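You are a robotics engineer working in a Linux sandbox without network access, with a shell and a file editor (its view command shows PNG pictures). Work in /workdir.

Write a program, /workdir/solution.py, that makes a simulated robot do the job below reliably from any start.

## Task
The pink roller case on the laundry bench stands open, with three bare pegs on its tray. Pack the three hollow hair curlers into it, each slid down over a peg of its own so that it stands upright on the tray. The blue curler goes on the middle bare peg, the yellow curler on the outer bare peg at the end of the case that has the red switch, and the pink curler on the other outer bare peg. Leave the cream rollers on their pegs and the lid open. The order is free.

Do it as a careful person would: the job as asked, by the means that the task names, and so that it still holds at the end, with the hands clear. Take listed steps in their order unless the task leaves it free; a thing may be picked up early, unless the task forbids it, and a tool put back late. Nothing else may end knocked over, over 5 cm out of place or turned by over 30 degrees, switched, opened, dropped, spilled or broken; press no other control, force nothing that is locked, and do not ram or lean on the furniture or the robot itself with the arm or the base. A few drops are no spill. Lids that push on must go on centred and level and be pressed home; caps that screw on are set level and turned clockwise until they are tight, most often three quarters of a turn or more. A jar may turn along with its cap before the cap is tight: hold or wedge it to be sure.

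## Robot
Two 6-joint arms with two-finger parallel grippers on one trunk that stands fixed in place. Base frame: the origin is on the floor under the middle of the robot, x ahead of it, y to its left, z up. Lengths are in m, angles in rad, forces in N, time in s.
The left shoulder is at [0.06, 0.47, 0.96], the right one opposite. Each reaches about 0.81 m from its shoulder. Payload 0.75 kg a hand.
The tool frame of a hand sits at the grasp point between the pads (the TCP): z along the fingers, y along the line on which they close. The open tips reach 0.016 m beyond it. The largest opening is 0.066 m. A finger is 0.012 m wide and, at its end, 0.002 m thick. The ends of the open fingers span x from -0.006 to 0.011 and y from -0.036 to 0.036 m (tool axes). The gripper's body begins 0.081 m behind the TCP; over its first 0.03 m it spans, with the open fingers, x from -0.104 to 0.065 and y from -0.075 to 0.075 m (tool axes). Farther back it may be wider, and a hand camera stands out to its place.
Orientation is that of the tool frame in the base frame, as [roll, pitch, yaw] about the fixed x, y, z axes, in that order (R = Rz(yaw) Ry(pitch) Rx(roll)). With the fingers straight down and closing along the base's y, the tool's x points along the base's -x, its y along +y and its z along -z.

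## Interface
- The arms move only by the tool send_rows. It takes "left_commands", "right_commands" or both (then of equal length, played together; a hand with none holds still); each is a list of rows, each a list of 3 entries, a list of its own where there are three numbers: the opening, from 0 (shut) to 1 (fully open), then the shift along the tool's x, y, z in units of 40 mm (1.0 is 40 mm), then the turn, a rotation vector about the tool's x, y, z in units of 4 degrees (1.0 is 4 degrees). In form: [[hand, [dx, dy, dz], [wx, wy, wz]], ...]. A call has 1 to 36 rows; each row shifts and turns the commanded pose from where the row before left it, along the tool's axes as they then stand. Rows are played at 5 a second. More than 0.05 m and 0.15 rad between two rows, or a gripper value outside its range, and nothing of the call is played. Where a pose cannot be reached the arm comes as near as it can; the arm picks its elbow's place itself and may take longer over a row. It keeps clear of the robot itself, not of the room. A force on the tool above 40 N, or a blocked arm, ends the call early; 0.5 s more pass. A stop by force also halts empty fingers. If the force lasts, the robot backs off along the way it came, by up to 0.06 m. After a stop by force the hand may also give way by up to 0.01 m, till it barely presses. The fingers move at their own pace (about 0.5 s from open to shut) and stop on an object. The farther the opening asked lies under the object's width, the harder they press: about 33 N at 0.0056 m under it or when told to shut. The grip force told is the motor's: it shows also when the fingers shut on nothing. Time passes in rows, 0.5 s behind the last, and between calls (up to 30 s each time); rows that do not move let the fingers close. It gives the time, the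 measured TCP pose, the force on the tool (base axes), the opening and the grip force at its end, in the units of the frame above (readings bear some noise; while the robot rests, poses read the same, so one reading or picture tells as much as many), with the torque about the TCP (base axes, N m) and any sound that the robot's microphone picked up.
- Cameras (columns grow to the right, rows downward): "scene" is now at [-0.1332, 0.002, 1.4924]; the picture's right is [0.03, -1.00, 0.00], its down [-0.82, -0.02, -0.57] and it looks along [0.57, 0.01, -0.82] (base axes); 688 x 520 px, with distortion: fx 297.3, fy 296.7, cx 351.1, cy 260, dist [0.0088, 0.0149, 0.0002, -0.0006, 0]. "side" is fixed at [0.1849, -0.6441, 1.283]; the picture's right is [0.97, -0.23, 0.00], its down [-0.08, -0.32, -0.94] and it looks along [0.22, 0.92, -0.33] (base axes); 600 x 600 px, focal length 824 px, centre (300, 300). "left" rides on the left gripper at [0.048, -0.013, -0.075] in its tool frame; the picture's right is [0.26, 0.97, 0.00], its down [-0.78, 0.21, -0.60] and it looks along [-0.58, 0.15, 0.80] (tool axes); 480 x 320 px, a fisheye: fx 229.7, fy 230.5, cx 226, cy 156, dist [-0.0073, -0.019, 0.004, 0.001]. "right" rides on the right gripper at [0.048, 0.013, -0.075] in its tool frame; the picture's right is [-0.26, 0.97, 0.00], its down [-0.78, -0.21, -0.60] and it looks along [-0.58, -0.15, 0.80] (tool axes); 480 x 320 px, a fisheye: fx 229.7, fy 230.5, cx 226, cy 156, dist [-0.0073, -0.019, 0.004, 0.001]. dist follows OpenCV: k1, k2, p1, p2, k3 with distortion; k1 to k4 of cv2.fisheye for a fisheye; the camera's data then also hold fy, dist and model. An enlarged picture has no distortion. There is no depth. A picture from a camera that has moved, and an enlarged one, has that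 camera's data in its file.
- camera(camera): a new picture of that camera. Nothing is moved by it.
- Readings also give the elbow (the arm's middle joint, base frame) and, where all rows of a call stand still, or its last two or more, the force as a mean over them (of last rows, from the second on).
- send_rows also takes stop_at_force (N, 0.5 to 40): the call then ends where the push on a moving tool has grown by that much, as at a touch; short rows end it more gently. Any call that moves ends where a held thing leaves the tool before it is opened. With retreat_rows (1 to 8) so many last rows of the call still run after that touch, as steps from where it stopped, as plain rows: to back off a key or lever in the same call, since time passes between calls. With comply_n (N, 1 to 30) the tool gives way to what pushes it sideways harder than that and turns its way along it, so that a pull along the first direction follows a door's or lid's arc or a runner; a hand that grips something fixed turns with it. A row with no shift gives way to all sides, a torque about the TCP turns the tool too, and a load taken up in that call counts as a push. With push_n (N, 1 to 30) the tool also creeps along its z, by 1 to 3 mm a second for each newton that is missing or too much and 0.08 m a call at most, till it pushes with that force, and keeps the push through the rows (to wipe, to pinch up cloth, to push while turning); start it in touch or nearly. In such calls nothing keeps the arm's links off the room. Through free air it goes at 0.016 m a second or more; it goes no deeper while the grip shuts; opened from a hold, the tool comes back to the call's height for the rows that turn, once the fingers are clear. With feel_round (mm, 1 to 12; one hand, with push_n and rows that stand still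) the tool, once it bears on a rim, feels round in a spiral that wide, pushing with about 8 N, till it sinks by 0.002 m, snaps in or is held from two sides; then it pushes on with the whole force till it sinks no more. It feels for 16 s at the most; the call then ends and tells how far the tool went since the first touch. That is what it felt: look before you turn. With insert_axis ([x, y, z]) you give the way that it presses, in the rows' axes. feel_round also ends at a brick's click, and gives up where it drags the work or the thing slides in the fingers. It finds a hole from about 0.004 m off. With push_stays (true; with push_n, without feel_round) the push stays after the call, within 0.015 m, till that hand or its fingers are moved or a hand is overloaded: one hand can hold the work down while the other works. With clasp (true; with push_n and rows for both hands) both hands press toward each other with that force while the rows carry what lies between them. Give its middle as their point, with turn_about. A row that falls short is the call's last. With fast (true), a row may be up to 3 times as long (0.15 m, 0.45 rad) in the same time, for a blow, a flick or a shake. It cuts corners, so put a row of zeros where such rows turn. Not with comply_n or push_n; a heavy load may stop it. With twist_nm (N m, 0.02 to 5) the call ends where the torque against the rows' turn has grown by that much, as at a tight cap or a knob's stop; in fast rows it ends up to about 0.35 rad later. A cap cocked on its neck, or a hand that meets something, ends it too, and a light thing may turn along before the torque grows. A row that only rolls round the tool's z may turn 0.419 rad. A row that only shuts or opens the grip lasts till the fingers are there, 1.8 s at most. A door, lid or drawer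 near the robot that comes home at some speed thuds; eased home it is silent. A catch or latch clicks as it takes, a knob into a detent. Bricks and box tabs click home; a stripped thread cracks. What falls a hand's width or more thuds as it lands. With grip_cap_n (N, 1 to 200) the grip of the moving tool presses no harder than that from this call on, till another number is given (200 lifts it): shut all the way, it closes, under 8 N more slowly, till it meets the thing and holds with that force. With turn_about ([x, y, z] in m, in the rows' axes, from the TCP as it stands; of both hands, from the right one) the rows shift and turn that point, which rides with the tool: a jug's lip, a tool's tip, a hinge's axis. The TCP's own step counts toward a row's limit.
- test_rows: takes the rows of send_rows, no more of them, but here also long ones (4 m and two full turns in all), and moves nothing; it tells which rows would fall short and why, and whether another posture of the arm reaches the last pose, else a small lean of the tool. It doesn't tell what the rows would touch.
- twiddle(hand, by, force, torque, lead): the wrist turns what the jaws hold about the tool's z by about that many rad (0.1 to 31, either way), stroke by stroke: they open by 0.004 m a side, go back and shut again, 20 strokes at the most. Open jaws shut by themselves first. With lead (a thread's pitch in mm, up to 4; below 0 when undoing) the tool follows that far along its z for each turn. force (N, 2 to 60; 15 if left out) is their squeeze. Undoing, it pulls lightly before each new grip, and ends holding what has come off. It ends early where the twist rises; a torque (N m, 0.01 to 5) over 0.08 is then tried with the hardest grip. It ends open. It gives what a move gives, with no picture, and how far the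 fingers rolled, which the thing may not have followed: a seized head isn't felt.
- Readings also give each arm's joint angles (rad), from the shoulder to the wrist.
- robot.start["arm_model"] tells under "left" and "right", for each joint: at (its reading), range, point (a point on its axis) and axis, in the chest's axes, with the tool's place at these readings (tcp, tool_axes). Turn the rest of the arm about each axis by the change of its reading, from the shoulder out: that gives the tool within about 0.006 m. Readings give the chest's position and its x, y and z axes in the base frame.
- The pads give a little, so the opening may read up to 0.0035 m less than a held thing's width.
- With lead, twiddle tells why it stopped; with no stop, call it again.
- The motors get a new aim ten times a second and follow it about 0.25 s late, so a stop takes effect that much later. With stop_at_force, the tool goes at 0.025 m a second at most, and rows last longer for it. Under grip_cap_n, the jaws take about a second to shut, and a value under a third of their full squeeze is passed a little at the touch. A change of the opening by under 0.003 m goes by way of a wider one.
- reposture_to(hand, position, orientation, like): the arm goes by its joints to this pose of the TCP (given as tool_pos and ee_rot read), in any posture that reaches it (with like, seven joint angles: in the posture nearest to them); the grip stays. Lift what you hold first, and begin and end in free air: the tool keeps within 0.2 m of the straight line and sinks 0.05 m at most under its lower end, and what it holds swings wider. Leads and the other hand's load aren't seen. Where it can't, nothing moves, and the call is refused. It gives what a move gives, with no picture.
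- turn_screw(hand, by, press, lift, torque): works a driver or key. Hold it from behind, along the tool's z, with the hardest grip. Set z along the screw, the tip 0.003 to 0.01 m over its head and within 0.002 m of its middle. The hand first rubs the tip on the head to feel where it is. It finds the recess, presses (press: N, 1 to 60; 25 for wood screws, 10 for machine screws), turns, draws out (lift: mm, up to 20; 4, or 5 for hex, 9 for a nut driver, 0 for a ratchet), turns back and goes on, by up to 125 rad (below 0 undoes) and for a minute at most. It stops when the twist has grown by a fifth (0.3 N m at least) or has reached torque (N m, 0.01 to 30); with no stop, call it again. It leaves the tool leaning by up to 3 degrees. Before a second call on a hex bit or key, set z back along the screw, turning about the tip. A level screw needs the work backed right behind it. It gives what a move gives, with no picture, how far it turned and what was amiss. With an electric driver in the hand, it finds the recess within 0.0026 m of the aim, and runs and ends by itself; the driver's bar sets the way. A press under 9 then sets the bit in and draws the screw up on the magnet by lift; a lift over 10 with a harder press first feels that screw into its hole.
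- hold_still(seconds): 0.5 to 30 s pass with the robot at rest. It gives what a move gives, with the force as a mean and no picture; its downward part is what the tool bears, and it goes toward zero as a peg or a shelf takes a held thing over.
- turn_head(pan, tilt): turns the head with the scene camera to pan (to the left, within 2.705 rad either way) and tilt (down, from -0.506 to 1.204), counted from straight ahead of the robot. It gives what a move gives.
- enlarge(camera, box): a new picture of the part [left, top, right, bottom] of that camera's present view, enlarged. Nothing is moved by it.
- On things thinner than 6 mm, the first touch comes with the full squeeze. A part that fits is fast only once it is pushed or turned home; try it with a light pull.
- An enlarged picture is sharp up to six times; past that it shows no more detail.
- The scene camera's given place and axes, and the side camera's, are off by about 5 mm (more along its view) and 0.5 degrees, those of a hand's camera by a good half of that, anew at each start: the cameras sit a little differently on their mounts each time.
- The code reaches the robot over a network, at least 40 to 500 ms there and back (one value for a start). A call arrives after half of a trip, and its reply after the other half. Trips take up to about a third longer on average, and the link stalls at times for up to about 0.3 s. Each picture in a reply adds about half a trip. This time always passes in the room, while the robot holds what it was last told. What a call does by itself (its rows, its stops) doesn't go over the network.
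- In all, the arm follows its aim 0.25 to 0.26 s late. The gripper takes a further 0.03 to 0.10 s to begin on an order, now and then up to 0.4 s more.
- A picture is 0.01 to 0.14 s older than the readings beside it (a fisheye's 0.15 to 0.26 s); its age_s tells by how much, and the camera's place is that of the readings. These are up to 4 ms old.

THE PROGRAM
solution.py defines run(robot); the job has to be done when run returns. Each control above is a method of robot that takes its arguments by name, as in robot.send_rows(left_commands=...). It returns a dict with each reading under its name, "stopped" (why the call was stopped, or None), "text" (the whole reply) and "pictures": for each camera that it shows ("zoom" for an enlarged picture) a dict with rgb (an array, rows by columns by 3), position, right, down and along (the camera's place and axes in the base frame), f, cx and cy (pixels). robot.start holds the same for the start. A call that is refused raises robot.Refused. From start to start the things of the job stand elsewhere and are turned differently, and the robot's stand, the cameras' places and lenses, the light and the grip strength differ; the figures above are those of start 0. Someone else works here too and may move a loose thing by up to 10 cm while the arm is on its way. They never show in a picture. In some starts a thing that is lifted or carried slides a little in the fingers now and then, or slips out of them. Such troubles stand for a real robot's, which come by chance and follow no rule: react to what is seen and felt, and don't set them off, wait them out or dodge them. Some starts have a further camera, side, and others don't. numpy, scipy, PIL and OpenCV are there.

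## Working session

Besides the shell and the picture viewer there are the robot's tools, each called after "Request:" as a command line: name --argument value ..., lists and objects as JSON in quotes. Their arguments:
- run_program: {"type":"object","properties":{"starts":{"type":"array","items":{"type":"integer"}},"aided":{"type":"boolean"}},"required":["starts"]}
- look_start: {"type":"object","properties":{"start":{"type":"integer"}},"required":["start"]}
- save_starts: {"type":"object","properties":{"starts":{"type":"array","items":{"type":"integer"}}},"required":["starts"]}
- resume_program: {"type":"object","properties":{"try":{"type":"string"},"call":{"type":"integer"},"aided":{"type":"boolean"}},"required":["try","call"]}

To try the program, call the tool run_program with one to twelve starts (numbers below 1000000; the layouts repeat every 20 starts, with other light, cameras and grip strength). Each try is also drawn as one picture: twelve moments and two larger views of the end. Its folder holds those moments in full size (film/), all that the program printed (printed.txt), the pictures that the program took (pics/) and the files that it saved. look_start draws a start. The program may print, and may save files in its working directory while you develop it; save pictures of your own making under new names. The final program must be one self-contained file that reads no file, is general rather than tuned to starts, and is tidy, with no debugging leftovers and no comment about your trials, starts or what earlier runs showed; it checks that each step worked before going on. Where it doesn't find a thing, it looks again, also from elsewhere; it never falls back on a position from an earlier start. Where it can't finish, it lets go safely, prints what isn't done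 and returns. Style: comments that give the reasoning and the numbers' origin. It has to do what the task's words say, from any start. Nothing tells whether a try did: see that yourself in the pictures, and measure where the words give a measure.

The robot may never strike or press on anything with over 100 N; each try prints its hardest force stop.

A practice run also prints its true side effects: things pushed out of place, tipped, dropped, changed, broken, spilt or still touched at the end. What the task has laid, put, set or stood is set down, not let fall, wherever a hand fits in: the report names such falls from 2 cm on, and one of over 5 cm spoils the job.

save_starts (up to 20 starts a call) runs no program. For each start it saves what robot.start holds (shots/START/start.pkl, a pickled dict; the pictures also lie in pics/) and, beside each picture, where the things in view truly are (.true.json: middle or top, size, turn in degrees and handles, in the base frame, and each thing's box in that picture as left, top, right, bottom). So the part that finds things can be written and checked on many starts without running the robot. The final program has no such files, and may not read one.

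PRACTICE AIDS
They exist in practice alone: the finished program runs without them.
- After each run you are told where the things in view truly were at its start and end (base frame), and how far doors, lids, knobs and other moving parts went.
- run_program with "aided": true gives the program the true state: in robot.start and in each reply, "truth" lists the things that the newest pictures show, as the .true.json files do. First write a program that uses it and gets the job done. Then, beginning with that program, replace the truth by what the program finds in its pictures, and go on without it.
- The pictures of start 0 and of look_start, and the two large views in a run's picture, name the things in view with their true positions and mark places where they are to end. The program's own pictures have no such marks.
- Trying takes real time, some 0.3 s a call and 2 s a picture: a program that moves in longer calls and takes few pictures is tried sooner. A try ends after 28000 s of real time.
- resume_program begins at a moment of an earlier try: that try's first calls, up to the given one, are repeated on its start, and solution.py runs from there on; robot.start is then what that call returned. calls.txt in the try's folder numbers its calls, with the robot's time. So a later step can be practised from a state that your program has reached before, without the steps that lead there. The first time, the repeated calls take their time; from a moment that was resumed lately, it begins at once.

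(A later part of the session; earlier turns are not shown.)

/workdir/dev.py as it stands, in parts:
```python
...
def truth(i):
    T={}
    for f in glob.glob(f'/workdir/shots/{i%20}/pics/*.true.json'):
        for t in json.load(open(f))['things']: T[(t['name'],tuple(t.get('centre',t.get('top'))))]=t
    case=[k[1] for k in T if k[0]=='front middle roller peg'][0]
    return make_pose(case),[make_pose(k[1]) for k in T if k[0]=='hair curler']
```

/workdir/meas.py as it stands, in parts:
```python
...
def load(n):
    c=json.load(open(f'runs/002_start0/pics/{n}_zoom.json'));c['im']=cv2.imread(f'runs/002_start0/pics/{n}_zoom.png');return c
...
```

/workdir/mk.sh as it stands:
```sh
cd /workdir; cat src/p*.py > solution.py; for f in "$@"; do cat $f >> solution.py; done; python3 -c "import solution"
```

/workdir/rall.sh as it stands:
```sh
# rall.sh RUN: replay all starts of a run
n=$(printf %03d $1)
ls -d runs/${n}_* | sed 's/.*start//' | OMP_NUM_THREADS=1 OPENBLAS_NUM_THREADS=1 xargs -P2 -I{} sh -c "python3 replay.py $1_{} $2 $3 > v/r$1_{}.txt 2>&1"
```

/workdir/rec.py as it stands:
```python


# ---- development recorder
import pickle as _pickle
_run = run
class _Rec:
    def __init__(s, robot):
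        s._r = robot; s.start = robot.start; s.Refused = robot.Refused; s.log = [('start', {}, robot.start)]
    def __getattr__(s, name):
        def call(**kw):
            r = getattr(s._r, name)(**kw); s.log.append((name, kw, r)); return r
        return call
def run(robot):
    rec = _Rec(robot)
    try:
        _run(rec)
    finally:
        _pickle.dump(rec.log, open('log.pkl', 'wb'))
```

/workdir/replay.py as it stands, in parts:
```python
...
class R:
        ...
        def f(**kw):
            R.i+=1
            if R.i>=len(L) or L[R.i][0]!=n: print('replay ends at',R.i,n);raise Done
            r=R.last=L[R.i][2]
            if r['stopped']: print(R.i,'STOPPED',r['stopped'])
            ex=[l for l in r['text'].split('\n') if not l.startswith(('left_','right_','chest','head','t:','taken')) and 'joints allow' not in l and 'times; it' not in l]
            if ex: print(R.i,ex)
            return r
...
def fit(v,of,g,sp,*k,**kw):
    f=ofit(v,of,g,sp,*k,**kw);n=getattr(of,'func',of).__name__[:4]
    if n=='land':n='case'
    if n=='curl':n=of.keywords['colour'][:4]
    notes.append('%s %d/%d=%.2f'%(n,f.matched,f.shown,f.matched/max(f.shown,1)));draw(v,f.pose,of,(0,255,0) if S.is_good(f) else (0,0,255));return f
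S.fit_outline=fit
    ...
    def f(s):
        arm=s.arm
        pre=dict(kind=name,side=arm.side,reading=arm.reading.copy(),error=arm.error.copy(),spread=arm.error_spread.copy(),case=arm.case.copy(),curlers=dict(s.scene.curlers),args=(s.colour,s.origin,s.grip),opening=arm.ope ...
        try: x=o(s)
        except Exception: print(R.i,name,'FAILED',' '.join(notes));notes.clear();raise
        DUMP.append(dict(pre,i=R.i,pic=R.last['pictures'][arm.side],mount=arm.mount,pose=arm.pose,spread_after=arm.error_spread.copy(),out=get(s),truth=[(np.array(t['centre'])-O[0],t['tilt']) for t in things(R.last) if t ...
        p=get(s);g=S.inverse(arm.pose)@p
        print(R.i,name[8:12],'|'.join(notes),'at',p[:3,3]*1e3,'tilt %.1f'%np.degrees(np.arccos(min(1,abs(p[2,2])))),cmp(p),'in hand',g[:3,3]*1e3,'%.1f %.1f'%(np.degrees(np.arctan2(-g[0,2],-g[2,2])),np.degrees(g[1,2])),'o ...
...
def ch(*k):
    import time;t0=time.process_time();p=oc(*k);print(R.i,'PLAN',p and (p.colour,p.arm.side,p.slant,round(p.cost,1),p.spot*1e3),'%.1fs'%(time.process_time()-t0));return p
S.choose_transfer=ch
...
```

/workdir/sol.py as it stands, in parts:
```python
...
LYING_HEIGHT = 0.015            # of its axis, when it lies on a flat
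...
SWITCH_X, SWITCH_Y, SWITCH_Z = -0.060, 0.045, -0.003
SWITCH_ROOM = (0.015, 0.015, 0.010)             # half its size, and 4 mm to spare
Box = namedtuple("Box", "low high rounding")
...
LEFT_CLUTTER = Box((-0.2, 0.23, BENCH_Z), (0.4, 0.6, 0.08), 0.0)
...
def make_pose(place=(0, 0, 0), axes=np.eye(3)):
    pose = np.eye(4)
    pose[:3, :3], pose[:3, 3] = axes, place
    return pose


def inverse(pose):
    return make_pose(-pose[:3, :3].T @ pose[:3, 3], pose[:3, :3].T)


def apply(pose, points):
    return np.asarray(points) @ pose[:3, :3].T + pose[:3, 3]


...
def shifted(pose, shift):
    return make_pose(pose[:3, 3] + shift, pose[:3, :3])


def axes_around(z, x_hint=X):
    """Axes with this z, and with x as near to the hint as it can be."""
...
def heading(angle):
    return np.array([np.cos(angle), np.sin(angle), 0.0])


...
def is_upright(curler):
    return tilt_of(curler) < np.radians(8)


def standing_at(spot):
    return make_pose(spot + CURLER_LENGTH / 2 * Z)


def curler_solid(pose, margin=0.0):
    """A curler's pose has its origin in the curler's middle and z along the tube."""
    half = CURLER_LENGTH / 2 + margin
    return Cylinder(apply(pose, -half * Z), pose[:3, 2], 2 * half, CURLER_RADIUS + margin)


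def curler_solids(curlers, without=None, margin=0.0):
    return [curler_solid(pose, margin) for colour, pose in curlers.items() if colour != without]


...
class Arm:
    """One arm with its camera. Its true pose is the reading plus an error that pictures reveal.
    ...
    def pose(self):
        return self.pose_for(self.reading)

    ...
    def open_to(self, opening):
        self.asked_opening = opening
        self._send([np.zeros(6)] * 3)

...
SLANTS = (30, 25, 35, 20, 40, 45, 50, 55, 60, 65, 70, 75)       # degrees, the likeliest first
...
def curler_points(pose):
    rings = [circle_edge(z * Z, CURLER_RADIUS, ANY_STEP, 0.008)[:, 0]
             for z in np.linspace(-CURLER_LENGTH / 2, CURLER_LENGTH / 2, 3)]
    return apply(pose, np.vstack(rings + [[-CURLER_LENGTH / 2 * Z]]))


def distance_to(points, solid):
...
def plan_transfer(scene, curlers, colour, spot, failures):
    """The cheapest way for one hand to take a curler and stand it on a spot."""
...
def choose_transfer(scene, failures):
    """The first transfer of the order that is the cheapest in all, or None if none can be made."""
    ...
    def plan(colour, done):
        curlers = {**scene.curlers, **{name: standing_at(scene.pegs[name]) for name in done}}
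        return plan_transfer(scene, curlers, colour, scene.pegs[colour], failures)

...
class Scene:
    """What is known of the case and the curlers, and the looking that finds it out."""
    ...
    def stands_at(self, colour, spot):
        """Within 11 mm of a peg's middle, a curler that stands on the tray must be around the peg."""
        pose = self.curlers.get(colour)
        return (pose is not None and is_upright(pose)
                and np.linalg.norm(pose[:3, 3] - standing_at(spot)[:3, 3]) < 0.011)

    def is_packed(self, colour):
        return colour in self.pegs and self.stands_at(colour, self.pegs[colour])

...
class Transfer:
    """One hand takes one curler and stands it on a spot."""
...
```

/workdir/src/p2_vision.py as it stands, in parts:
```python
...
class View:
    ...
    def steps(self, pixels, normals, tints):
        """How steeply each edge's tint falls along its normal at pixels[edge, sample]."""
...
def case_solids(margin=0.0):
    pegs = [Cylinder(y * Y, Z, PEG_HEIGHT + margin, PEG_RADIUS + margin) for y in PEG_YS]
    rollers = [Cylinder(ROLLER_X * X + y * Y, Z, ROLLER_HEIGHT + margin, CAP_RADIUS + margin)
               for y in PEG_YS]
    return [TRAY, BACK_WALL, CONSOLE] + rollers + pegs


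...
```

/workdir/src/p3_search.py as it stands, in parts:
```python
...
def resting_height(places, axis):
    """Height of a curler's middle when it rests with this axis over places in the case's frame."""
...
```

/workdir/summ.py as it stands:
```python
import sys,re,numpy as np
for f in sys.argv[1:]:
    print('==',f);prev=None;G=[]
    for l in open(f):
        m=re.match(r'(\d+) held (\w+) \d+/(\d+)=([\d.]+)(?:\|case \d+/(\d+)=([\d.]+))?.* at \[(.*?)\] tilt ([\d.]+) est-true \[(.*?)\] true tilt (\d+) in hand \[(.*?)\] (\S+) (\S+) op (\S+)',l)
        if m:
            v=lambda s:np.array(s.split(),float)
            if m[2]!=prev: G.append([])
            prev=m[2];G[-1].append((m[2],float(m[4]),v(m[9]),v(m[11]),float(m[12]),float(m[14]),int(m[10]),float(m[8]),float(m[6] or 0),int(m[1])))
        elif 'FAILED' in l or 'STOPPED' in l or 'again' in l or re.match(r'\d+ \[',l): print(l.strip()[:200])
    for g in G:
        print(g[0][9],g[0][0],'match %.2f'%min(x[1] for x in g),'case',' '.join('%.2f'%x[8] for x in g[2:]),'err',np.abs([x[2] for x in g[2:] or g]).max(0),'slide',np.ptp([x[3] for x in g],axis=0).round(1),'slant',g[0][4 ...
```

```bash
cd /workdir; sed -i 's/S.is_good(f)/S.is_good(f,30)/' replay.py; sh rall.sh 8 -d; python3 summ.py v/r8_*.txt | cut -c1-150; grep -h PLAN v/r8_*.txt | grep -v None | awk '{print $3,$4,$5,$6,$NF}' | tr -d "(',)" | sed 's/np.float64//' | paste - - -
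```

```text
== v/r8_101.txt
15 blue match 0.67 case 0.72 0.69 0.61 err [0.3 0.4 0.6] slide [4.1 1.  3.8] slant 45.4 45.4 47.5 op 0.0329 0.0289 tilt err 2
40 pink match 0.60 case 0.67 0.66 0.54 err [1.  0.8 0.9] slide [1.8 0.5 1.5] slant 30.2 30.2 31.2 op 0.0326 0.0307 tilt err 1
64 yell match 0.63 case 0.68 0.69 0.72 0.64 err [1.1 1.3 1.4] slide [0.8 0.2 1.6] slant 42.8 40.0 42.8 op 0.0285 0.0285 tilt err 4
== v/r8_102.txt
16 blue match 0.78 case 0.70 0.69 0.55 err [1.3 0.9 1.6] slide [0.5 0.  0.3] slant 39.8 39.8 40.1 op 0.0293 0.0291 tilt err 1
41 yell match 0.48 case 0.64 0.70 0.63 err [0.4 0.3 0.9] slide [2.  0.5 1.9] slant 41.9 35.9 41.9 op 0.0287 0.0283 tilt err 2
64 pink match 0.50 case 0.66 0.61 0.58 err [1.1 1.6 0.5] slide [0.1 0.2 1.3] slant 31.6 29.8 31.6 op 0.0287 0.0285 tilt err 2
== v/r8_103.txt
20 blue match 0.69 case 0.70 0.54 0.53 err [0.9 0.6 0.2] slide [0.2 0.2 0.3] slant 54.8 54.7 54.9 op 0.0328 0.0328 tilt err 1
44 yell match 0.53 case 0.66 0.72 0.66 err [1.4 1.1 0.3] slide [1.4 0.3 1. ] slant 41.5 37.1 41.5 op 0.0286 0.0286 tilt err 2
75 pink match 0.53 case 0.69 0.65 0.64 err [0.5 1.7 1.3] slide [0.1 0.1 0.3] slant 30.0 29.7 30.2 op 0.0313 0.0313 tilt err 1
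== v/r8_104.txt
15 blue match 0.64 case 0.68 0.67 0.54 0.51 err [1.7 1.1 2. ] slide [0.5 0.2 0.8] slant 40.0 40.0 41.4 op 0.0286 0.0286 tilt err 2
43 yell match 0.59 case 0.71 0.73 0.72 0.72 err [0.6 1.5 1.1] slide [0.4 0.4 1.2] slant 42.9 42.8 43.2 op 0.0286 0.0286 tilt err 4
69 pink match 0.53 case 0.63 0.62 0.55 err [1.  1.7 1.4] slide [0.2 0.3 0.4] slant 30.1 30.0 30.5 op 0.0324 0.0324 tilt err 2
== v/r8_105.txt
15 blue match 0.71 case 0.73 0.70 0.60 err [1.4 0.9 1.1] slide [0.2 0.1 0.6] slant 35.8 35.8 36.6 op 0.0328 0.0328 tilt err 1
39 pink match 0.71 case 0.77 0.74 0.71 err [0.8 0.8 1. ] slide [0.4 0.1 0.6] slant 29.8 29.5 29.8 op 0.032 0.0316 tilt err 1
65 yell match 0.67 case 0.70 0.70 0.72 err [1.  0.3 0.6] slide [0.3 0.3 0.1] slant 35.1 35.1 35.3 op 0.0288 0.0288 tilt err 2
== v/r8_106.txt
16 yell match 0.63 case 0.76 0.75 0.66 err [1.7 0.8 1.1] slide [0.4 0.7 0.9] slant 41.5 40.4 41.5 op 0.0286 0.0286 tilt err 2
39 blue match 0.80 case 0.75 0.71 0.64 err [1.1 0.8 1.4] slide [0.2 0.  0.2] slant 39.8 39.8 40.0 op 0.0289 0.0286 tilt err 1
63 pink match 0.66 case 0.73 0.71 0.64 err [0.6 1.3 1.2] slide [0.2 0.1 0.4] slant 29.6 29.5 29.6 op 0.0286 0.0286 tilt err 1
== v/r8_107.txt
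15 blue match 0.66 case 0.72 0.70 0.65 err [0.7 0.4 0.3] slide [0.3 0.1 0.3] slant 42.2 42.2 42.6 op 0.029 0.0287 tilt err 3
39 yell match 0.64 case 0.68 0.75 0.73 err [0.7 0.2 0.6] slide [0.6 0.  0.5] slant 34.8 34.8 35.1 op 0.0287 0.0287 tilt err 1
62 pink match 0.64 case 0.71 0.69 0.57 err [0.5 1.5 0.9] slide [0.1 0.1 0.3] slant 29.6 29.4 29.7 op 0.029 0.029 tilt err 1
== v/r8_108.txt
15 blue match 0.77 case 0.72 0.71 0.60 err [0.9 0.3 1. ] slide [0.1 0.1 0.1] slant 35.2 35.1 35.3 op 0.0326 0.0326 tilt err 1
40 pink match 0.67 case 0.74 0.74 0.69 err [0.8 0.4 0.5] slide [0.1 0.1 0.2] slant 30.0 29.6 30.0 op 0.0328 0.0328 tilt err 1
65 yell match 0.65 case 0.69 0.70 0.72 err [0.4 1.1 0.2] slide [0.3 0.1 0.3] slant 35.0 34.8 35.0 op 0.0287 0.0287 tilt err 1
== v/r8_109.txt
16 pink match 0.52 case 0.54 0.60 0.48 err [0.7 0.9 1.4] slide [0.2 0.1 0.3] slant 35.5 35.2 35.5 op 0.0289 0.0289 tilt err 1
39 yell match 0.71 case 0.69 0.61 0.53 err [1.1 1.1 1. ] slide [0.3 0.1 0.6] slant 45.7 45.2 45.7 op 0.0289 0.0289 tilt err 1
66 blue match 0.54 case 0.61 0.53 0.48 err [2.  0.5 1.4] slide [0.3 0.2 0.5] slant 45.9 45.9 47.2 op 0.0285 0.0285 tilt err 4
== v/r8_110.txt
16 pink match 0.59 case 0.60 0.63 0.54 err [0.3 1.2 0.9] slide [0.2 0.3 0.3] slant 30.9 30.3 30.9 op 0.0288 0.0284 tilt err 1
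41 yell match 0.72 case 0.75 0.72 0.70 err [1.5 0.4 1. ] slide [0.1 0.  0.3] slant 35.2 35.2 35.4 op 0.0284 0.0284 tilt err 1
66 blue match 0.69 case 0.67 0.62 0.56 err [1.3 0.9 0.5] slide [0.3 0.2 0.5] slant 39.7 39.7 39.9 op 0.0284 0.0284 tilt err 2
== v/r8_111.txt
18 yell match 0.73 case 0.72 0.71 0.65 err [1.2 0.4 1. ] slide [0.4 0.1 0.4] slant 29.7 29.6 30.0 op 0.0289 0.0289 tilt err 1
41 blue match 0.58 case 0.72 0.68 0.59 err [0.7 0.6 1.3] slide [0.3 0.2 0.4] slant 36.2 36.2 37.0 op 0.0289 0.0289 tilt err 2
66 pink match 0.58 case 0.68 0.69 0.66 0.59 err [0.4 0.7 1.2] slide [0.3 0.1 0.6] slant 30.3 29.5 30.3 op 0.0292 0.0292 tilt err 1
== v/r8_112.txt
16 pink match 0.55 case 0.58 0.62 0.66 err [0.8 0.6 0.7] slide [0.2 0.2 0.5] slant 32.8 32.0 32.8 op 0.0285 0.0285 tilt err 1
39 yell match 0.59 case 0.77 0.76 0.70 0.61 err [1.8 1.  1.7] slide [0.6 0.1 0.3] slant 36.3 35.8 36.3 op 0.0285 0.0285 tilt err 2
72 blue match 0.54 case 0.67 0.58 0.58 err [1.3 0.2 0.6] slide [0.5 0.1 0.8] slant 40.4 40.4 40.9 op 0.029 0.029 tilt err 2
blue right 45 3.3 5.0s	pink left 30 1.3 1.5s	yellow right 40 1.5 0.4s
blue left 40 3.1 5.1s	yellow right 40 1.6 1.6s	pink left 30 1.4 0.4s
blue right 55 6.9 4.8s	yellow right 40 1.5 1.4s	pink left 30 1.1 0.3s
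blue left 40 3.0 4.8s	yellow right 40 1.7 1.5s	pink left 30 1.0 0.3s
blue left 35 2.3 4.6s	pink left 30 1.0 1.5s	yellow left 35 1.9 0.5s
yellow left 40 1.9 4.9s	blue left 40 2.3 1.5s	pink left 30 1.0 0.4s
blue right 40 2.3 4.8s	yellow right 35 1.1 1.5s	pink left 30 1.1 0.4s
blue left 35 2.0 5.1s	pink left 30 0.9 1.7s	yellow left 35 1.7 0.5s
pink left 35 2.1 6.1s	yellow left 45 2.1 2.3s	blue left 50 5.4 0.6s
pink left 30 1.0 5.6s	yellow left 35 1.8 2.2s	blue left 40 3.0 0.6s
yellow left 30 1.5 5.5s	blue left 35 1.8 1.8s	pink left 30 1.0 0.4s
pink left 30 1.4 5.8s	yellow left 35 1.4 2.1s	blue left 40 3.1 0.5s
```

```bash
cd /workdir; cat > inj_drop.py <<'E'


# ---- development fault: lets each curler go once, somewhere along its way
_haul, _send = Transfer.haul, Arm._send
_state = dict(done=set(), armed=False, rng=None)
def haul(self, tool):
    if _state['rng'] is None:
        _state['rng'] = np.random.default_rng(int(np.asarray(self.arm.robot.start['pictures']['scene']['rgb'], np.int64).sum()))
    if self.colour not in _state['done']:
        _state['done'].add(self.colour); _state['armed'] = True
    return _haul(self, tool)
def send(self, rows):
    if not _state['armed']:
        return _send(self, rows)
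    _state['armed'] = False
    n = int(_state['rng'].integers(2, len(rows) - 2))
    _send(self, rows[:n]); print('DROP after', n, 'of', len(rows), np.round(self.pose[:3, 3], 3))
    self.open_to(0.037); self.open_to(0.0)
    return 'the held thing left the tool'
Transfer.haul, Arm._send = haul, send
E
sh mk.sh inj_drop.py rec.py
```

```text
(no output)
```

Request:
run_program --starts '[113,114,115,116]' --aided true

```text
start 113: the program ran to its end; ended at 263 s after 138 calls; force stops 0; side effects: none; picture: runs/009_start113/film.png
truly, at the start (base frame, m): hair curler middle [0.342, 0.054, 0.891], turned 40.0 degrees; front left roller peg top [0.474, 0.16, 0.9], turned -90.0 degrees; hair curler middle [0.451, -0.072, 0.891], turned 67.0 degrees; front middle roller peg top [0.474, 0.09, 0.9], turned -90.0 degrees; hair curler middle [0.387, -0.067, 0.891], turned -72.0 degrees; front right roller peg top [0.474, 0.02, 0.9], turned -90.0 degrees; ultrasonic cleaning tablet middle [0.332, 0.185, 0.864], turned -180.0 degrees; roller set switch middle [0.414, 0.045, 0.894], turned to -0.0 degrees (shut 0.0, open 20.0); ultrasonic cleaning tablet middle [0.34, 0.225, 0.864], turned -180.0 degrees; ultrasonic cleaning tablet middle [0.328, 0.27, 0.864], turned -180.0 degrees; heated roller set middle [0.494, 0.09, 0.917], turned -90.0 degrees; heated roller middle [0.546, 0.09, 0.929], turned -90.0 degrees; heated roller middle [0.546, 0.16, 0.929], turned -90.0 degrees; heated roller middle [0.546, 0.02, 0.929], turned -90.0 degrees; roller set lid middle [0.618, 0.09, 1.077], turned to 115.0 degrees (shut 0.0, open 115.0); ultrasonic cleaner start button middle [0.51, 0.344, 0.923], slid to -0.0 (shut 0.0, open 0.003)
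truly, at the end (base frame, m): hair curler middle [0.474, 0.159, 0.931], turned 19.0 degrees; front left roller peg top [0.474, 0.16, 0.9], turned -90.0 degrees; hair curler middle [0.475, 0.091, 0.931], turned -33.0 degrees; front middle roller peg top [0.474, 0.09, 0.9], turned -90.0 degrees; hair curler middle [0.475, 0.022, 0.931], turned -71.0 degrees; front right roller peg top [0.474, 0.02, 0.9], turned -90.0 degrees; ultrasonic cleaner lid middle [0.45, 0.428, 0.97], turned to -0.0 degrees (shut 0.0, open 105.0); ultrasonic cleaner middle [0.45, 0.415, 0.912], turned 0.0 degrees; ultrasonic cleaner start button middle [0.51, 0.344, 0.923], slid to -0.0 (shut 0.0, open 0.003); ultrasonic cleaning tablet middle [0.328, 0.27, 0.864], turned -180.0 degrees; ultrasonic cleaning tablet middle [0.34, 0.225, 0.864], turned -180.0 degrees; ultrasonic cleaning tablet middle [0.332, 0.185, 0.864], turned -180.0 degrees; ultrasonic cleaner plug middle [0.41, 0.687, 1.0], turned 0.0 degrees; heated roller middle [0.546, 0.16, 0.929], turned -90.0 degrees; ultrasonic cleaner cord middle [0.418, 0.615, 0.885]; heated roller middle [0.546, 0.09, 0.929], turned -90.0 degrees
truly, parts that move: roller set switch turns from 0 (shut) to 20 (open) degrees: -0 at the start, -0 to -0 on the way, -0 at the end; roller set lid turns from 0 (shut) to 115 (open) degrees: 115 at the start, 115 to 115 on the way, 115 at the end; ultrasonic cleaner start button slides from 0 (shut) to 3 (open) mm: -0 at the start, -0 to -0 on the way, -0 at the end; ultrasonic cleaner lid turns from 0 (shut) to 105 (open) degrees: -0 at the start, -0 to -0 on the way, -0 at the end; peg drawer slides from 0 (shut) to 320 (open) mm: 0 at the start, 0 to 0 on the way, 0 at the end
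DROP after 15 of 25 [ 0.003 -0.094  0.107]
Looking again: the blue curler is not in the fingers.
DROP after 5 of 18 [-0.088 -0.158  0.078]
Looking again: the yellow curler is not in the fingers.
DROP after 15 of 21 [-0.029  0.043  0.102]
Looking again: the pink curler is not in the fingers.
The blue curler stands on its peg.
The yellow curler stands on its peg.
The pink curler stands on its peg.

start 114: the program ran to its end; ended at 276 s after 142 calls; force stops 0; side effects: none; picture: runs/009_start114/film.png
truly, at the start (base frame, m): hair curler middle [0.352, 0.058, 0.891], turned 125.0 degrees; front left roller peg top [0.474, 0.16, 0.9], turned -90.0 degrees; hair curler middle [0.456, -0.066, 0.891], turned -116.0 degrees; front middle roller peg top [0.474, 0.09, 0.9], turned -90.0 degrees; hair curler middle [0.342, -0.077, 0.891], turned 99.0 degrees; front right roller peg top [0.474, 0.02, 0.9], turned -90.0 degrees; ultrasonic cleaning tablet middle [0.332, 0.185, 0.864], turned 180.0 degrees; ultrasonic cleaning tablet middle [0.34, 0.225, 0.864], turned 180.0 degrees; roller set switch middle [0.414, 0.045, 0.894], turned to -0.0 degrees (shut 0.0, open 20.0); ultrasonic cleaning tablet middle [0.328, 0.27, 0.864], turned 180.0 degrees; heated roller middle [0.546, 0.16, 0.929], turned -90.0 degrees; heated roller set middle [0.494, 0.09, 0.917], turned -90.0 degrees; heated roller middle [0.546, 0.09, 0.929], turned -90.0 degrees; heated roller middle [0.546, 0.02, 0.929], turned -90.0 degrees; ultrasonic cleaner start button middle [0.51, 0.344, 0.923], slid to -0.0 (shut 0.0, open 0.003); roller set lid middle [0.618, 0.09, 1.077], turned to 115.0 degrees (shut 0.0, open 115.0)
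truly, at the end (base frame, m): hair curler middle [0.475, 0.157, 0.931], turned 106.0 degrees; front left roller peg top [0.474, 0.16, 0.9], turned -90.0 degrees; hair curler middle [0.474, 0.091, 0.931], turned -132.0 degrees; front middle roller peg top [0.474, 0.09, 0.9], turned -90.0 degrees; hair curler middle [0.476, 0.021, 0.931], turned 112.0 degrees; front right roller peg top [0.474, 0.02, 0.9], turned -90.0 degrees; ultrasonic cleaner lid middle [0.45, 0.428, 0.97], turned to -0.0 degrees (shut 0.0, open 105.0); ultrasonic cleaner middle [0.45, 0.415, 0.912], turned 0.0 degrees; ultrasonic cleaner start button middle [0.51, 0.344, 0.923], slid to -0.0 (shut 0.0, open 0.003); ultrasonic cleaning tablet middle [0.328, 0.27, 0.864], turned 180.0 degrees; ultrasonic cleaning tablet middle [0.34, 0.225, 0.864], turned 180.0 degrees; ultrasonic cleaning tablet middle [0.332, 0.185, 0.864], turned 180.0 degrees; heated roller middle [0.546, 0.16, 0.929], turned -90.0 degrees; ultrasonic cleaner plug middle [0.41, 0.687, 1.0], turned 0.0 degrees; ultrasonic cleaner cord middle [0.418, 0.615, 0.885]; heated roller middle [0.546, 0.09, 0.929], turned -90.0 degrees
truly, parts that move: roller set switch turns from 0 (shut) to 20 (open) degrees: -0 at the start, -0 to -0 on the way, -0 at the end; ultrasonic cleaner start button slides from 0 (shut) to 3 (open) mm: -0 at the start, -0 to -0 on the way, -0 at the end; roller set lid turns from 0 (shut) to 115 (open) degrees: 115 at the start, 115 to 115 on the way, 115 at the end; ultrasonic cleaner lid turns from 0 (shut) to 105 (open) degrees: -0 at the start, -0 to -0 on the way, -0 at the end; peg drawer slides from 0 (shut) to 320 (open) mm: 0 at the start, 0 to 0 on the way, 0 at the end
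DROP after 4 of 23 [-0.018 -0.161  0.059]
Looking again: the blue curler is not in the fingers.
DROP after 12 of 21 [-0.073 -0.115  0.112]
Looking again: the yellow curler is not in the fingers.
DROP after 7 of 21 [-0.118 -0.029  0.101]
Looking again: the pink curler is not in the fingers.
The blue curler stands on its peg.
The yellow curler stands on its peg.
The pink curler stands on its peg.

start 115: the program ran to its end; ended at 223 s after 109 calls; force stops 0; side effects: curler was dropped, not set down; hair curler was let fall 8 cm into its place; picture: runs/009_start115/film.png
truly, at the start (base frame, m): hair curler middle [0.362, 0.065, 0.891], turned 158.0 degrees; front left roller peg top [0.474, 0.16, 0.9], turned -90.0 degrees; hair curler middle [0.432, -0.071, 0.891], turned -124.0 degrees; front middle roller peg top [0.474, 0.09, 0.9], turned -90.0 degrees; hair curler middle [0.357, -0.02, 0.891], turned 76.0 degrees; front right roller peg top [0.474, 0.02, 0.9], turned -90.0 degrees; ultrasonic cleaning tablet middle [0.332, 0.185, 0.864], turned 180.0 degrees; roller set switch middle [0.414, 0.045, 0.894], turned to -0.0 degrees (shut 0.0, open 20.0); ultrasonic cleaning tablet middle [0.34, 0.225, 0.864], turned 180.0 degrees; ultrasonic cleaning tablet middle [0.328, 0.27, 0.864], turned 180.0 degrees; heated roller set middle [0.494, 0.09, 0.917], turned -90.0 degrees; heated roller middle [0.546, 0.09, 0.929], turned -90.0 degrees; heated roller middle [0.546, 0.16, 0.929], turned -90.0 degrees; heated roller middle [0.546, 0.02, 0.929], turned -90.0 degrees; roller set lid middle [0.618, 0.09, 1.077], turned to 115.0 degrees (shut 0.0, open 115.0); ultrasonic cleaner start button middle [0.51, 0.344, 0.923], slid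 to -0.0 (shut 0.0, open 0.003)
truly, at the end (base frame, m): hair curler middle [0.475, 0.16, 0.931], turned 154.0 degrees; front left roller peg top [0.474, 0.16, 0.9], turned -90.0 degrees; hair curler middle [0.476, 0.092, 0.931], turned -132.0 degrees; front middle roller peg top [0.474, 0.09, 0.9], turned -90.0 degrees; hair curler middle [0.408, 0.001, 0.891], turned 74.0 degrees; front right roller peg top [0.474, 0.02, 0.9], turned -90.0 degrees; ultrasonic cleaner lid middle [0.45, 0.428, 0.97], turned to -0.0 degrees (shut 0.0, open 105.0); ultrasonic cleaner middle [0.45, 0.415, 0.912], turned 0.0 degrees; ultrasonic cleaner start button middle [0.51, 0.344, 0.923], slid to -0.0 (shut 0.0, open 0.003); ultrasonic cleaning tablet middle [0.328, 0.27, 0.864], turned 180.0 degrees; ultrasonic cleaning tablet middle [0.34, 0.225, 0.864], turned 180.0 degrees; ultrasonic cleaning tablet middle [0.332, 0.185, 0.864], turned 180.0 degrees; ultrasonic cleaner plug middle [0.41, 0.687, 1.0], turned 0.0 degrees; heated roller middle [0.546, 0.16, 0.929], turned -90.0 degrees; ultrasonic cleaner cord middle [0.418, 0.615, 0.885]; heated roller middle [0.546, 0.09, 0.929], turned -90.0 degrees
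truly, parts that move: roller set switch turns from 0 (shut) to 20 (open) degrees: -0 at the start, -0 to -0 on the way, -0 at the end; roller set lid turns from 0 (shut) to 115 (open) degrees: 115 at the start, 115 to 115 on the way, 115 at the end; ultrasonic cleaner start button slides from 0 (shut) to 3 (open) mm: -0 at the start, -0 to -0 on the way, -0 at the end; ultrasonic cleaner lid turns from 0 (shut) to 105 (open) degrees: -0 at the start, -0 to -0 on the way, -0 at the end
DROP after 6 of 21 [-0.043 -0.161  0.09 ]
Looking again: the blue curler is not in the fingers.
DROP after 10 of 18 [-0.07  -0.088  0.105]
Looking again: the yellow curler is not in the fingers.
DROP after 3 of 20 [-0.114 -0.024  0.045]
Looking again: the pink curler is not in the fingers.
The blue curler stands on its peg.
Not done: the yellow curler is not on its peg.
The pink curler stands on its peg.

start 116: the program ran to its end; ended at 177 s after 90 calls; force stops 0; side effects: curler was dropped, not set down; hair curler was let fall 5 cm into its place; hair curler was let fall 4 cm into its place; picture: runs/009_start116/film.png
truly, at the start (base frame, m): hair curler middle [0.354, -0.004, 0.891], turned 45.0 degrees; front left roller peg top [0.474, 0.11, 0.9], turned -90.0 degrees; hair curler middle [0.435, -0.13, 0.891], turned 71.0 degrees; front middle roller peg top [0.474, 0.04, 0.9], turned -90.0 degrees; hair curler middle [0.345, -0.121, 0.891], turned 40.0 degrees; front right roller peg top [0.474, -0.03, 0.9], turned -90.0 degrees; roller set switch middle [0.414, -0.005, 0.894], turned to -0.0 degrees (shut 0.0, open 20.0); ultrasonic cleaning tablet middle [0.332, 0.135, 0.864], turned 180.0 degrees; ultrasonic cleaning tablet middle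 [0.34, 0.175, 0.864], turned 180.0 degrees; ultrasonic cleaning tablet middle [0.328, 0.22, 0.864], turned 180.0 degrees; heated roller middle [0.546, -0.03, 0.929], turned -90.0 degrees; heated roller middle [0.546, 0.11, 0.929], turned -90.0 degrees; heated roller middle [0.546, 0.04, 0.929], turned -90.0 degrees; heated roller set middle [0.494, 0.04, 0.917], turned -90.0 degrees; ultrasonic cleaner lid middle [0.45, 0.378, 0.97], turned to -0.0 degrees (shut 0.0, open 105.0); ultrasonic cleaner start button middle [0.51, 0.294, 0.923], slid to -0.0 (shut 0.0, open 0.003)
truly, at the end (base frame, m): hair curler middle [0.475, 0.108, 0.931], turned 18.0 degrees; front left roller peg top [0.474, 0.11, 0.9], turned -90.0 degrees; hair curler middle [0.47, 0.042, 0.931], turned 86.0 degrees; front middle roller peg top [0.474, 0.04, 0.9], turned -90.0 degrees; hair curler middle [0.474, -0.029, 0.931], turned 40.0 degrees; front right roller peg top [0.474, -0.03, 0.9], turned -90.0 degrees; ultrasonic cleaner lid middle [0.45, 0.378, 0.97], turned to -0.0 degrees (shut 0.0, open 105.0); ultrasonic cleaner middle [0.45, 0.365, 0.912], turned 0.0 degrees; ultrasonic cleaner start button middle [0.51, 0.294, 0.923], slid to -0.0 (shut 0.0, open 0.003); ultrasonic cleaning tablet middle [0.328, 0.22, 0.864], turned 180.0 degrees; ultrasonic cleaner plug middle [0.41, 0.637, 1.0], turned 0.0 degrees; ultrasonic cleaning tablet middle [0.34, 0.175, 0.864], turned 180.0 degrees; ultrasonic cleaner cord middle [0.418, 0.565, 0.885]; ultrasonic cleaning tablet middle [0.332, 0.135, 0.864], turned 180.0 degrees; heated roller middle [0.546, 0.11, 0.929], turned -90.0 degrees; lens cloth middle [0.587, 0.581, 0.863], its own corners [[0.647, 0.624, 0.864], [0.548, 0.637, 0.864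], [0.528, 0.54, 0.864], [0.627, 0.527, 0.863]], 100% lying open
truly, parts that move: roller set switch turns from 0 (shut) to 20 (open) degrees: -0 at the start, -0 to -0 on the way, -0 at the end; ultrasonic cleaner lid turns from 0 (shut) to 105 (open) degrees: -0 at the start, -0 to -0 on the way, -0 at the end; ultrasonic cleaner start button slides from 0 (shut) to 3 (open) mm: -0 at the start, -0 to -0 on the way, -0 at the end; roller set lid turns from 0 (shut) to 115 (open) degrees: 115 at the start, 115 to 115 on the way, 115 at the end; peg drawer slides from 0 (shut) to 320 (open) mm: 0 at the start, 0 to 0 on the way, 0 at the end
DROP after 18 of 22 [ 0.001 -0.009  0.104]
Looking again: the blue curler is not in the fingers.
DROP after 5 of 21 [-0.129 -0.161  0.078]
Looking again: the yellow curler is not in the fingers.
DROP after 19 of 22 [-0.     0.065  0.112]
Looking again: the pink curler is not in the fingers.
The blue curler stands on its peg.
The yellow curler stands on its peg.
The pink curler stands on its peg.
```

```bash
cd /workdir; cat > t15.py <<'E'
"""planner coverage: mode moved|dropped|lying"""
from dev import *
import types
from multiprocessing import Pool
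mode=sys.argv[1];N=int(sys.argv[2])
def scene_for(i):
    R=types.SimpleNamespace(start=pickle.load(open(f'shots/{i}/start.pkl','rb')))
    s=Scene(R);case,C=truth(i);s.case=case
    for a in s.arms:a.case=case
    s.pegs={'blue':np.zeros(3),'yellow':-.07*Y,'pink':.07*Y};sw=np.array([SWITCH_X,-SWITCH_Y,SWITCH_Z])
    s.fixtures=[Box(sw-SWITCH_ROOM,sw+SWITCH_ROOM,.004),LEFT_CLUTTER]
    C=[inverse(case)@c for c in C];C.sort(key=lambda c:-c[1,3]);p=C[0];b,y=sorted(C[1:],key=lambda c:-c[0,3])
    s.curlers=dict(blue=b,yellow=y,pink=p);s.former_spots={k:v[:3,3]-.031*Z for k,v in s.curlers.items()}
    return s
def one(k):
    g=np.random.default_rng(k);s=scene_for(k%20);order=list(g.permutation(list(s.curlers)));n=g.integers(3);c=order[n]
    for d in order[:n]: s.curlers[d]=standing_at(s.pegs[d])
    home=s.curlers[c][:3,3].copy()
    while 1:
        if mode=='moved': p=home+heading(g.uniform(0,7))*g.uniform(.03,.1)
        else: p=home+g.uniform()*(s.pegs[c]-home)+np.r_[g.normal(0,.01 if mode=='dropped' else .03,2),0]
        if p[0]<-.155 or p[1]<-.175: continue
        if mode=='lying':
            ax=heading(g.uniform(0,7));p[2]=resting_height(p[None],ax)[0]
            if abs(p[2]-resting_height(p[None],Z)[0]+.031-LYING_HEIGHT)>1e-4: continue
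        else:
            ax=Z;p[2]=resting_height(p[None],Z)[0]
            if mode=='moved' and p[2]>0: continue
        pose=make_pose(p,axes_around(ax));P=curler_points(shifted(pose,.003*Z));P=np.vstack([P,apply(pose,np.outer(np.linspace(-.02,.02,9),Z))])
        if min(distance_to(P,o).min() for o in case_solids()+curler_solids(s.curlers,c))>.001 and min(distance_to(np.array([o.foot+.015*Z]),curler_solid(pose))[0]-o.radius for o in case_solids()[3:])>0: break
    s.curlers[c]=pose;steps=[];t0=time.time()
    for _ in range(6):
        pl=choose_transfer(s,Counter())
        if pl is None:break
        steps.append((pl.colour[0],pl.arm.side[0],getattr(pl,'slant',None) or pl.hold,round(float(pl.cost),1)));s.curlers[pl.colour]=standing_at(pl.spot)
        if s.is_packed(c):break
    return k,s.is_packed(c),c,n,p*1e3,np.degrees(np.arctan2(ax[1],ax[0]))%180,s.case[:2,3]*1e3,steps,time.time()-t0
R=Pool(2).map(one,range(N) if len(sys.argv)<4 else map(int,sys.argv[3].split(',')),1)
for r in R:
    if not r[1] or max(s[3] for s in r[7])>12 or sum(s[0]==r[2][0] for s in r[7])>1 or len(sys.argv)>3: print(*r[:5],'%.0f'%r[5],r[6],r[7],'%.0fs'%r[8])
print(mode,sum(r[1] for r in R),'of',len(R))
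E
export OMP_NUM_THREADS=1 OPENBLAS_NUM_THREADS=1; time python3 t15.py moved 80; time python3 t15.py dropped 60
```

```text
22 True yellow 0 [ -63.4  -93.0   -9.0] 0 [ 474.0   90.0] [('b', 'l', 40, 3.0), ('p', 'l', 30, 1.3), ('y', 'l', 75, 26.0)] 9s
25 True blue 2 [  26.5 -154.4   -9.0] 0 [ 474.0  140.0] [('b', 'l', 40, 12.4)] 1s
39 True blue 0 [ -60.9  -93.3   -9.0] 0 [ 474.0   40.0] [('b', 'r', 55, 20.1)] 6s
69 True pink 2 [ -53.5 -128.8   -9.0] 0 [ 524.0   90.0] [('p', 'l', 55, 13.0)] 1s
moved 80 of 80
25 True blue 2 [   4.5 -138.5   -9.0] 0 [ 474.0  140.0] [('b', 'r', 45, 3.5), ('b', 'l', 30, 1.5)] 3s
32 True blue 2 [ -20.3 -110.5   31.0] 0 [ 524.0  140.0] [('b', 'l', 70, 18.7)] 1s
dropped 60 of 60
real	2m2.582s
user	3m58.952s
sys	0m0.816s

real	1m28.292s
user	2m54.479s
sys	0m0.487s
```

```bash
cd /workdir; cat > ed.py <<'E'
def sub(p,a,b):
    p='/workdir/src/'+[f for f in __import__('os').listdir('/workdir/src') if f.startswith(p)][0]
    s=open(p).read();assert s.count(a)>=1,(p,a);open(p,'w').write(s.replace(a,b))
E
python3 - <<'E'
from ed import sub
sub('p5',"""GRIP_HEIGHT = 0.012     # above the curler's middle: the pads stay above the switch and the pegs
""","")
sub('p5',"""SLANTS = (30, 25, 35, 20, 40, 45, 50, 55, 60, 65, 70, 75)       # degrees, the likeliest first

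Stance = namedtuple("Stance", "cost tool")
Plan = namedtuple("Plan", "cost colour arm slant grip tool spot", defaults=[None] * 6)


def grip_pose(slant, curler):
    \"\"\"The curler in the tool's frame, with its lower end leaning to the camera's side.\"\"\"
""","""
Hold = namedtuple("Hold", "cost slant height")  # degrees off the curler's axis; pads above its middle
Stance = namedtuple("Stance", "cost tool")
Plan = namedtuple("Plan", "cost colour arm hold grip tool spot", defaults=[None] * 6)

# Near 28 degrees the camera sees the most. The hold by the rim is less sure, but there the
# fingertips stay above the tray and the switch, for a curler that stands close to those.
HOLDS = sorted(Hold(((slant - 28) / 20) ** 2 + extra, slant, height)
               for slant in range(20, 80, 5) for height, extra in ((0.012, 0), (0.022, 4)))


def grip_pose(hold, curler):
    \"\"\"The curler in the tool's frame, with its lower end leaning to the camera's side.\"\"\"
    slant = np.radians(hold.slant)
""")
sub('p5',"GRIP_HEIGHT * axes","hold.height * axes")
sub('p5',"""    for slant, arm, curler in itertools.product(SLANTS, scene.arms, either_end_up):
        grip = grip_pose(np.radians(slant), curler)
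        # Near 28 degrees the camera sees the most. What has failed before is tried last.
        cost = ((slant - 28) / 20) ** 2 + failures[colour, arm.side, slant] ** 2
""","""    for hold, arm, curler in itertools.product(HOLDS, scene.arms, either_end_up):
        grip = grip_pose(hold, curler)
        cost = hold.cost + failures[colour, arm.side, hold] ** 2        # vary what has failed before
""")
sub('p5',"Plan(cost, colour, arm, slant, grip","Plan(cost, colour, arm, hold, grip")
sub('p7',"plan.slant]","plan.hold]")
E
sed -i "s/getattr(pl,'slant',None) or pl.hold/pl.hold[1:]/" t15.py; sed -i "s/p.arm.side,p.slant,/p.arm.side,getattr(p,'slant',0) or p.hold[1:],/" replay.py
export OMP_NUM_THREADS=1 OPENBLAS_NUM_THREADS=1; time python3 t15.py moved 80 22,25,39,69; time python3 t15.py lying 60
```

```text
22 True yellow 0 [ -63.4  -93.0   -9.0] 0 [ 474.0   90.0] [('b', 'l', (40, 0.012), 3.0), ('y', 'r', (35, 0.022), 9.7)] 12s
25 True blue 2 [  26.5 -154.4   -9.0] 0 [ 474.0  140.0] [('b', 'l', (45, 0.022), 9.1)] 1s
39 True blue 0 [ -60.9  -93.3   -9.0] 0 [ 474.0   40.0] [('b', 'r', (50, 0.022), 10.2)] 8s
69 True pink 2 [ -53.5 -128.8   -9.0] 0 [ 524.0   90.0] [('p', 'l', (50, 0.022), 10.9)] 1s
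moved 4 of 4
0 True pink 0 [-131.1  -56.8  -25.0] 63 [ 474.0   90.0] [('p', 'l', (75, 0.012), 24.5)] 5s
2 True pink 0 [ -93.5  101.9  -25.0] 112 [ 474.0   90.0] [('p', 'l', (75, 0.012), 24.3)] 6s
7 True yellow 2 [ -33.1 -137.1  -25.0] 138 [ 474.0   40.0] [('y', 'r', (75, 0.022), 29.0)] 0s
11 True pink 2 [-116.0  -42.4  -25.0] 69 [ 474.0  140.0] [('p', 'r', (50, 0.012), 6.0), ('p', 'l', (30, 0.012), 1.0)] 2s
12 True blue 2 [ -11.2  -32.4   15.0] 164 [ 524.0  140.0] [('b', 'l', (55, 0.022), 13.7)] 0s
13 False blue 2 [ -19.0  -40.6   15.0] 47 [ 474.0   90.0] [] 1s
14 True blue 1 [ -30.9  -28.4   15.0] 115 [ 474.0   90.0] [('y', 'l', (35, 0.012), 1.6), ('b', 'l', (50, 0.022), 13.8)] 2s
24 False blue 2 [  41.8  -19.8   15.0] 133 [ 474.0   90.0] [] 1s
25 True blue 2 [ -81.6 -120.9  -25.0] 77 [ 474.0  140.0] [('b', 'r', (75, 0.012), 18.7)] 1s
26 True yellow 1 [ -36.2  -44.9   15.0] 77 [ 474.0   90.0] [('y', 'l', (75, 0.022), 18.5)] 2s
33 False yellow 1 [  -2.6  -36.1   15.0] 27 [ 474.0   90.0] [('p', 'l', (30, 0.012), 0.9)] 3s
35 False blue 2 [  19.3   33.0   15.0] 0 [ 474.0   90.0] [] 1s
40 True yellow 0 [  16.1 -103.8   15.0] 10 [ 474.0   90.0] [('p', 'l', (30, 0.012), 1.2), ('b', 'l', (40, 0.012), 2.5), ('y', 'r', (35, 0.022), 13.6)] 8s
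45 False blue 2 [  21.3  -41.1   15.0] 133 [ 474.0  140.0] [] 1s
48 False blue 1 [ -25.7  -56.9   15.0] 84 [ 474.0  140.0] [('y', 'l', (30, 0.012), 0.6), ('y', 'l', (30, 0.012), 0.6), ('y', 'l', (30, 0.012), 0.6), ('y', 'l', (30, 0.012), 0.6), ('y', 'l', (30, 0.012), 0.6), ('y', 'l', (30, 0.012), 0.6)] 22s
51 False blue 2 [ -23.9  -40.4   15.0] 63 [ 474.0  140.0] [] 2s
54 True blue 0 [  35.9 -159.1  -25.0] 3 [ 474.0   90.0] [('p', 'l', (30, 0.012), 1.0), ('b', 'r', (75, 0.012), 26.7)] 6s
56 False yellow 1 [  23.9  -60.6   15.0] 95 [ 474.0   40.0] [('p', 'l', (30, 0.012), 1.3)] 3s
57 True yellow 2 [  21.8  -76.8   15.0] 63 [ 474.0   90.0] [('y', 'r', (40, 0.022), 13.1)] 0s
lying 52 of 60
real	0m12.575s
user	0m22.651s
sys	0m0.121s

real	1m40.831s
user	3m16.018s
sys	0m0.485s
```

```bash
cd /workdir; python3 - <<'E'
from ed import sub
sub('p5',"""    # No hand gets a curler to its peg in one go. Stand one on a free peg, or where
    # curlers stood before, so that it can be taken anew.
    plans = [plan_transfer(scene, scene.curlers, colour, spot, failures)
             for colour in waiting for spot in [*scene.pegs.values(), *scene.former_spots.values()]
             if not scene.stands_at(colour, spot)]
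    return min((plan for plan in plans if plan.cost < np.inf), key=lambda plan: plan.cost, default=None)
""","""    # No hand gets a curler to its peg in one go. Stand one on a free peg, or where a
    # curler stood before, if it can be taken on from there.
    for colour, spot in itertools.product(waiting, [*scene.pegs.values(), *scene.former_spots.values()]):
        first = plan_transfer(scene, scene.curlers, colour, spot, failures)
        then = {**scene.curlers, colour: standing_at(spot)}
        if first.cost + plan_transfer(scene, then, colour, scene.pegs[colour], failures).cost < np.inf:
            return first
    return None
""")
sub('p6','''    def stands_at(self, colour, spot):
        """Within 11 mm of a peg's middle, a curler that stands on the tray must be around the peg."""
        pose = self.curlers.get(colour)
        return (pose is not None and is_upright(pose)
                and np.linalg.norm(pose[:3, 3] - standing_at(spot)[:3, 3]) < 0.011)

    def is_packed(self, colour):
        return colour in self.pegs and self.stands_at(colour, self.pegs[colour])
''','''    def is_packed(self, colour):
        """Within 11 mm of a peg's middle, a curler that stands on the tray must be around the peg."""
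        pose = self.curlers.get(colour)
        return (pose is not None and is_upright(pose)
                and np.linalg.norm(pose[:3, 3] - standing_at(self.pegs[colour])[:3, 3]) < 0.011)
''')
E
cat > t16.py <<'E'
import pickle,glob,sys,numpy as np
for d in sorted(glob.glob('runs/00[4-8]*')):
    L=pickle.load(open(d+'/log.pkl','rb'));seen={};out=set()
    for i,(n,kw,r) in enumerate(L):
        t=r.get('truth') or [];t=t['things'] if isinstance(t,dict) else t
        for x in t:
            c=np.array(x.get('centre',x.get('top')));S=seen.setdefault(x['name'],[])
            if not any(np.linalg.norm(c-s)<.006 for s in S):
                if i>6 and S and (x['name']!='hair curler' or c[2]<.9) and min(np.linalg.norm(c-s) for s in S)<.11: out.add((i,x['name'],tuple(c.tolist())))
                S.append(c)
    print(d[5:],sorted(out)[:4],end='; ')
E
python3 t16.py
```

```text
004_start0 []; 005_start1 []; 005_start2 []; 005_start3 []; 005_start4 []; 005_start5 []; 005_start9 []; 006_start10 []; 006_start11 []; 006_start12 []; 006_start13 [(13, 'hair curler', (0.456, -0.076, 0.892))]; 006_start14 []; 006_start15 []; 006_start16 []; 006_start17 []; 006_start18 []; 006_start6 []; 006_start7 []; 006_start8 []; 007_start20 []; 007_start39 []; 008_start101 []; 008_start102 [(63, 'hair curler', (0.357, 0.04, 0.892))]; 008_start103 []; 008_start104 []; 008_start105 []; 008_start106 []; 008_start107 []; 008_start108 []; 008_start109 []; 008_start110 []; 008_start111 []; 008_start112 []; 
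```

```bash
cd /workdir; sed -n '/^5[0-9] /,/^66 /p' v/r8_102.txt | cut -c1-220; python3 replay.py 8_102 -m -i 57:66 -c 3 -z 1.3 | sed -n '/^5[5-9] /,/^66 /p' | grep move
```

```text
54 found blue [ -0.5  -2.1  31.2] tilt 1 120/154=0.78 tint 1.00 est-true [  0.5  -0.1   0.2] true tilt 0 case 378/580=0.65
54 found yellow [  0.2 -69.5  31.2] tilt 1 115/154=0.75 tint 1.00 est-true [  0.2  -0.5   0.2] true tilt 0 
54 found pink [-108.2 -49.0  -8.7] tilt 1 109/140=0.78 tint 1.00 est-true [  0.8  -0.0   0.3] true tilt 0 
54 PLAN ('pink', 'left', 30, np.float64(1.4), array([  0.0,  70.0,   0.0])) 0.4s
57 orig case 416/700=0.59|pink 102/138=0.74 at [-110.0 -49.2  -8.8] tilt 0.9 est-true [ -1.0  -0.2   0.2] true tilt 0 in hand [-22.1   2.6 163.5] 28.8 -0.3 op 0.0659
59 orig case 312/508=0.62|pink 96/138=0.70 at [-110.0 -49.2  -9.0] tilt 0.8 est-true [ -1.0  -0.2  -0.0] true tilt 0 in hand [ -0.1   0.9  75.7] 30.2 -0.0 op 0.0659
62 orig case 237/341=0.70|pink 95/136=0.70 at [-109.7 -49.5  -8.7] tilt 0.7 est-true [ -0.7  -0.5   0.3] true tilt 0 in hand [  8.9   1.0  17.7] 29.6 0.0 op 0.05
64 held pink 66/99=0.67|case 127/187=0.68 at [-117.8 -50.5  -7.8] tilt 2.8 est-true [ -0.8  -0.5   0.2] true tilt 2 in hand [ 15.9   0.4  13.0] 31.6 0.7 op 0.0287
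66 held pink 42/85=0.50|case 249/383=0.65 at [  4.6  73.4  84.6] tilt 1.1 est-true [  1.6   1.4  -0.4] true tilt 2 in hand [ 15.9   0.2  14.1] 30.1 0.6 op 0.0285
    58 move [ 57.5   1.4 -69.4] err [  0.7  -0.1   1.9] F [1.4, -3.7, 7.3] bend 1.24
    61 move [ 36.9   0.0 -45.2] err [ -0.4  -0.4   0.6] F [-7.1, 13.4, 2.1] bend 1.24
```

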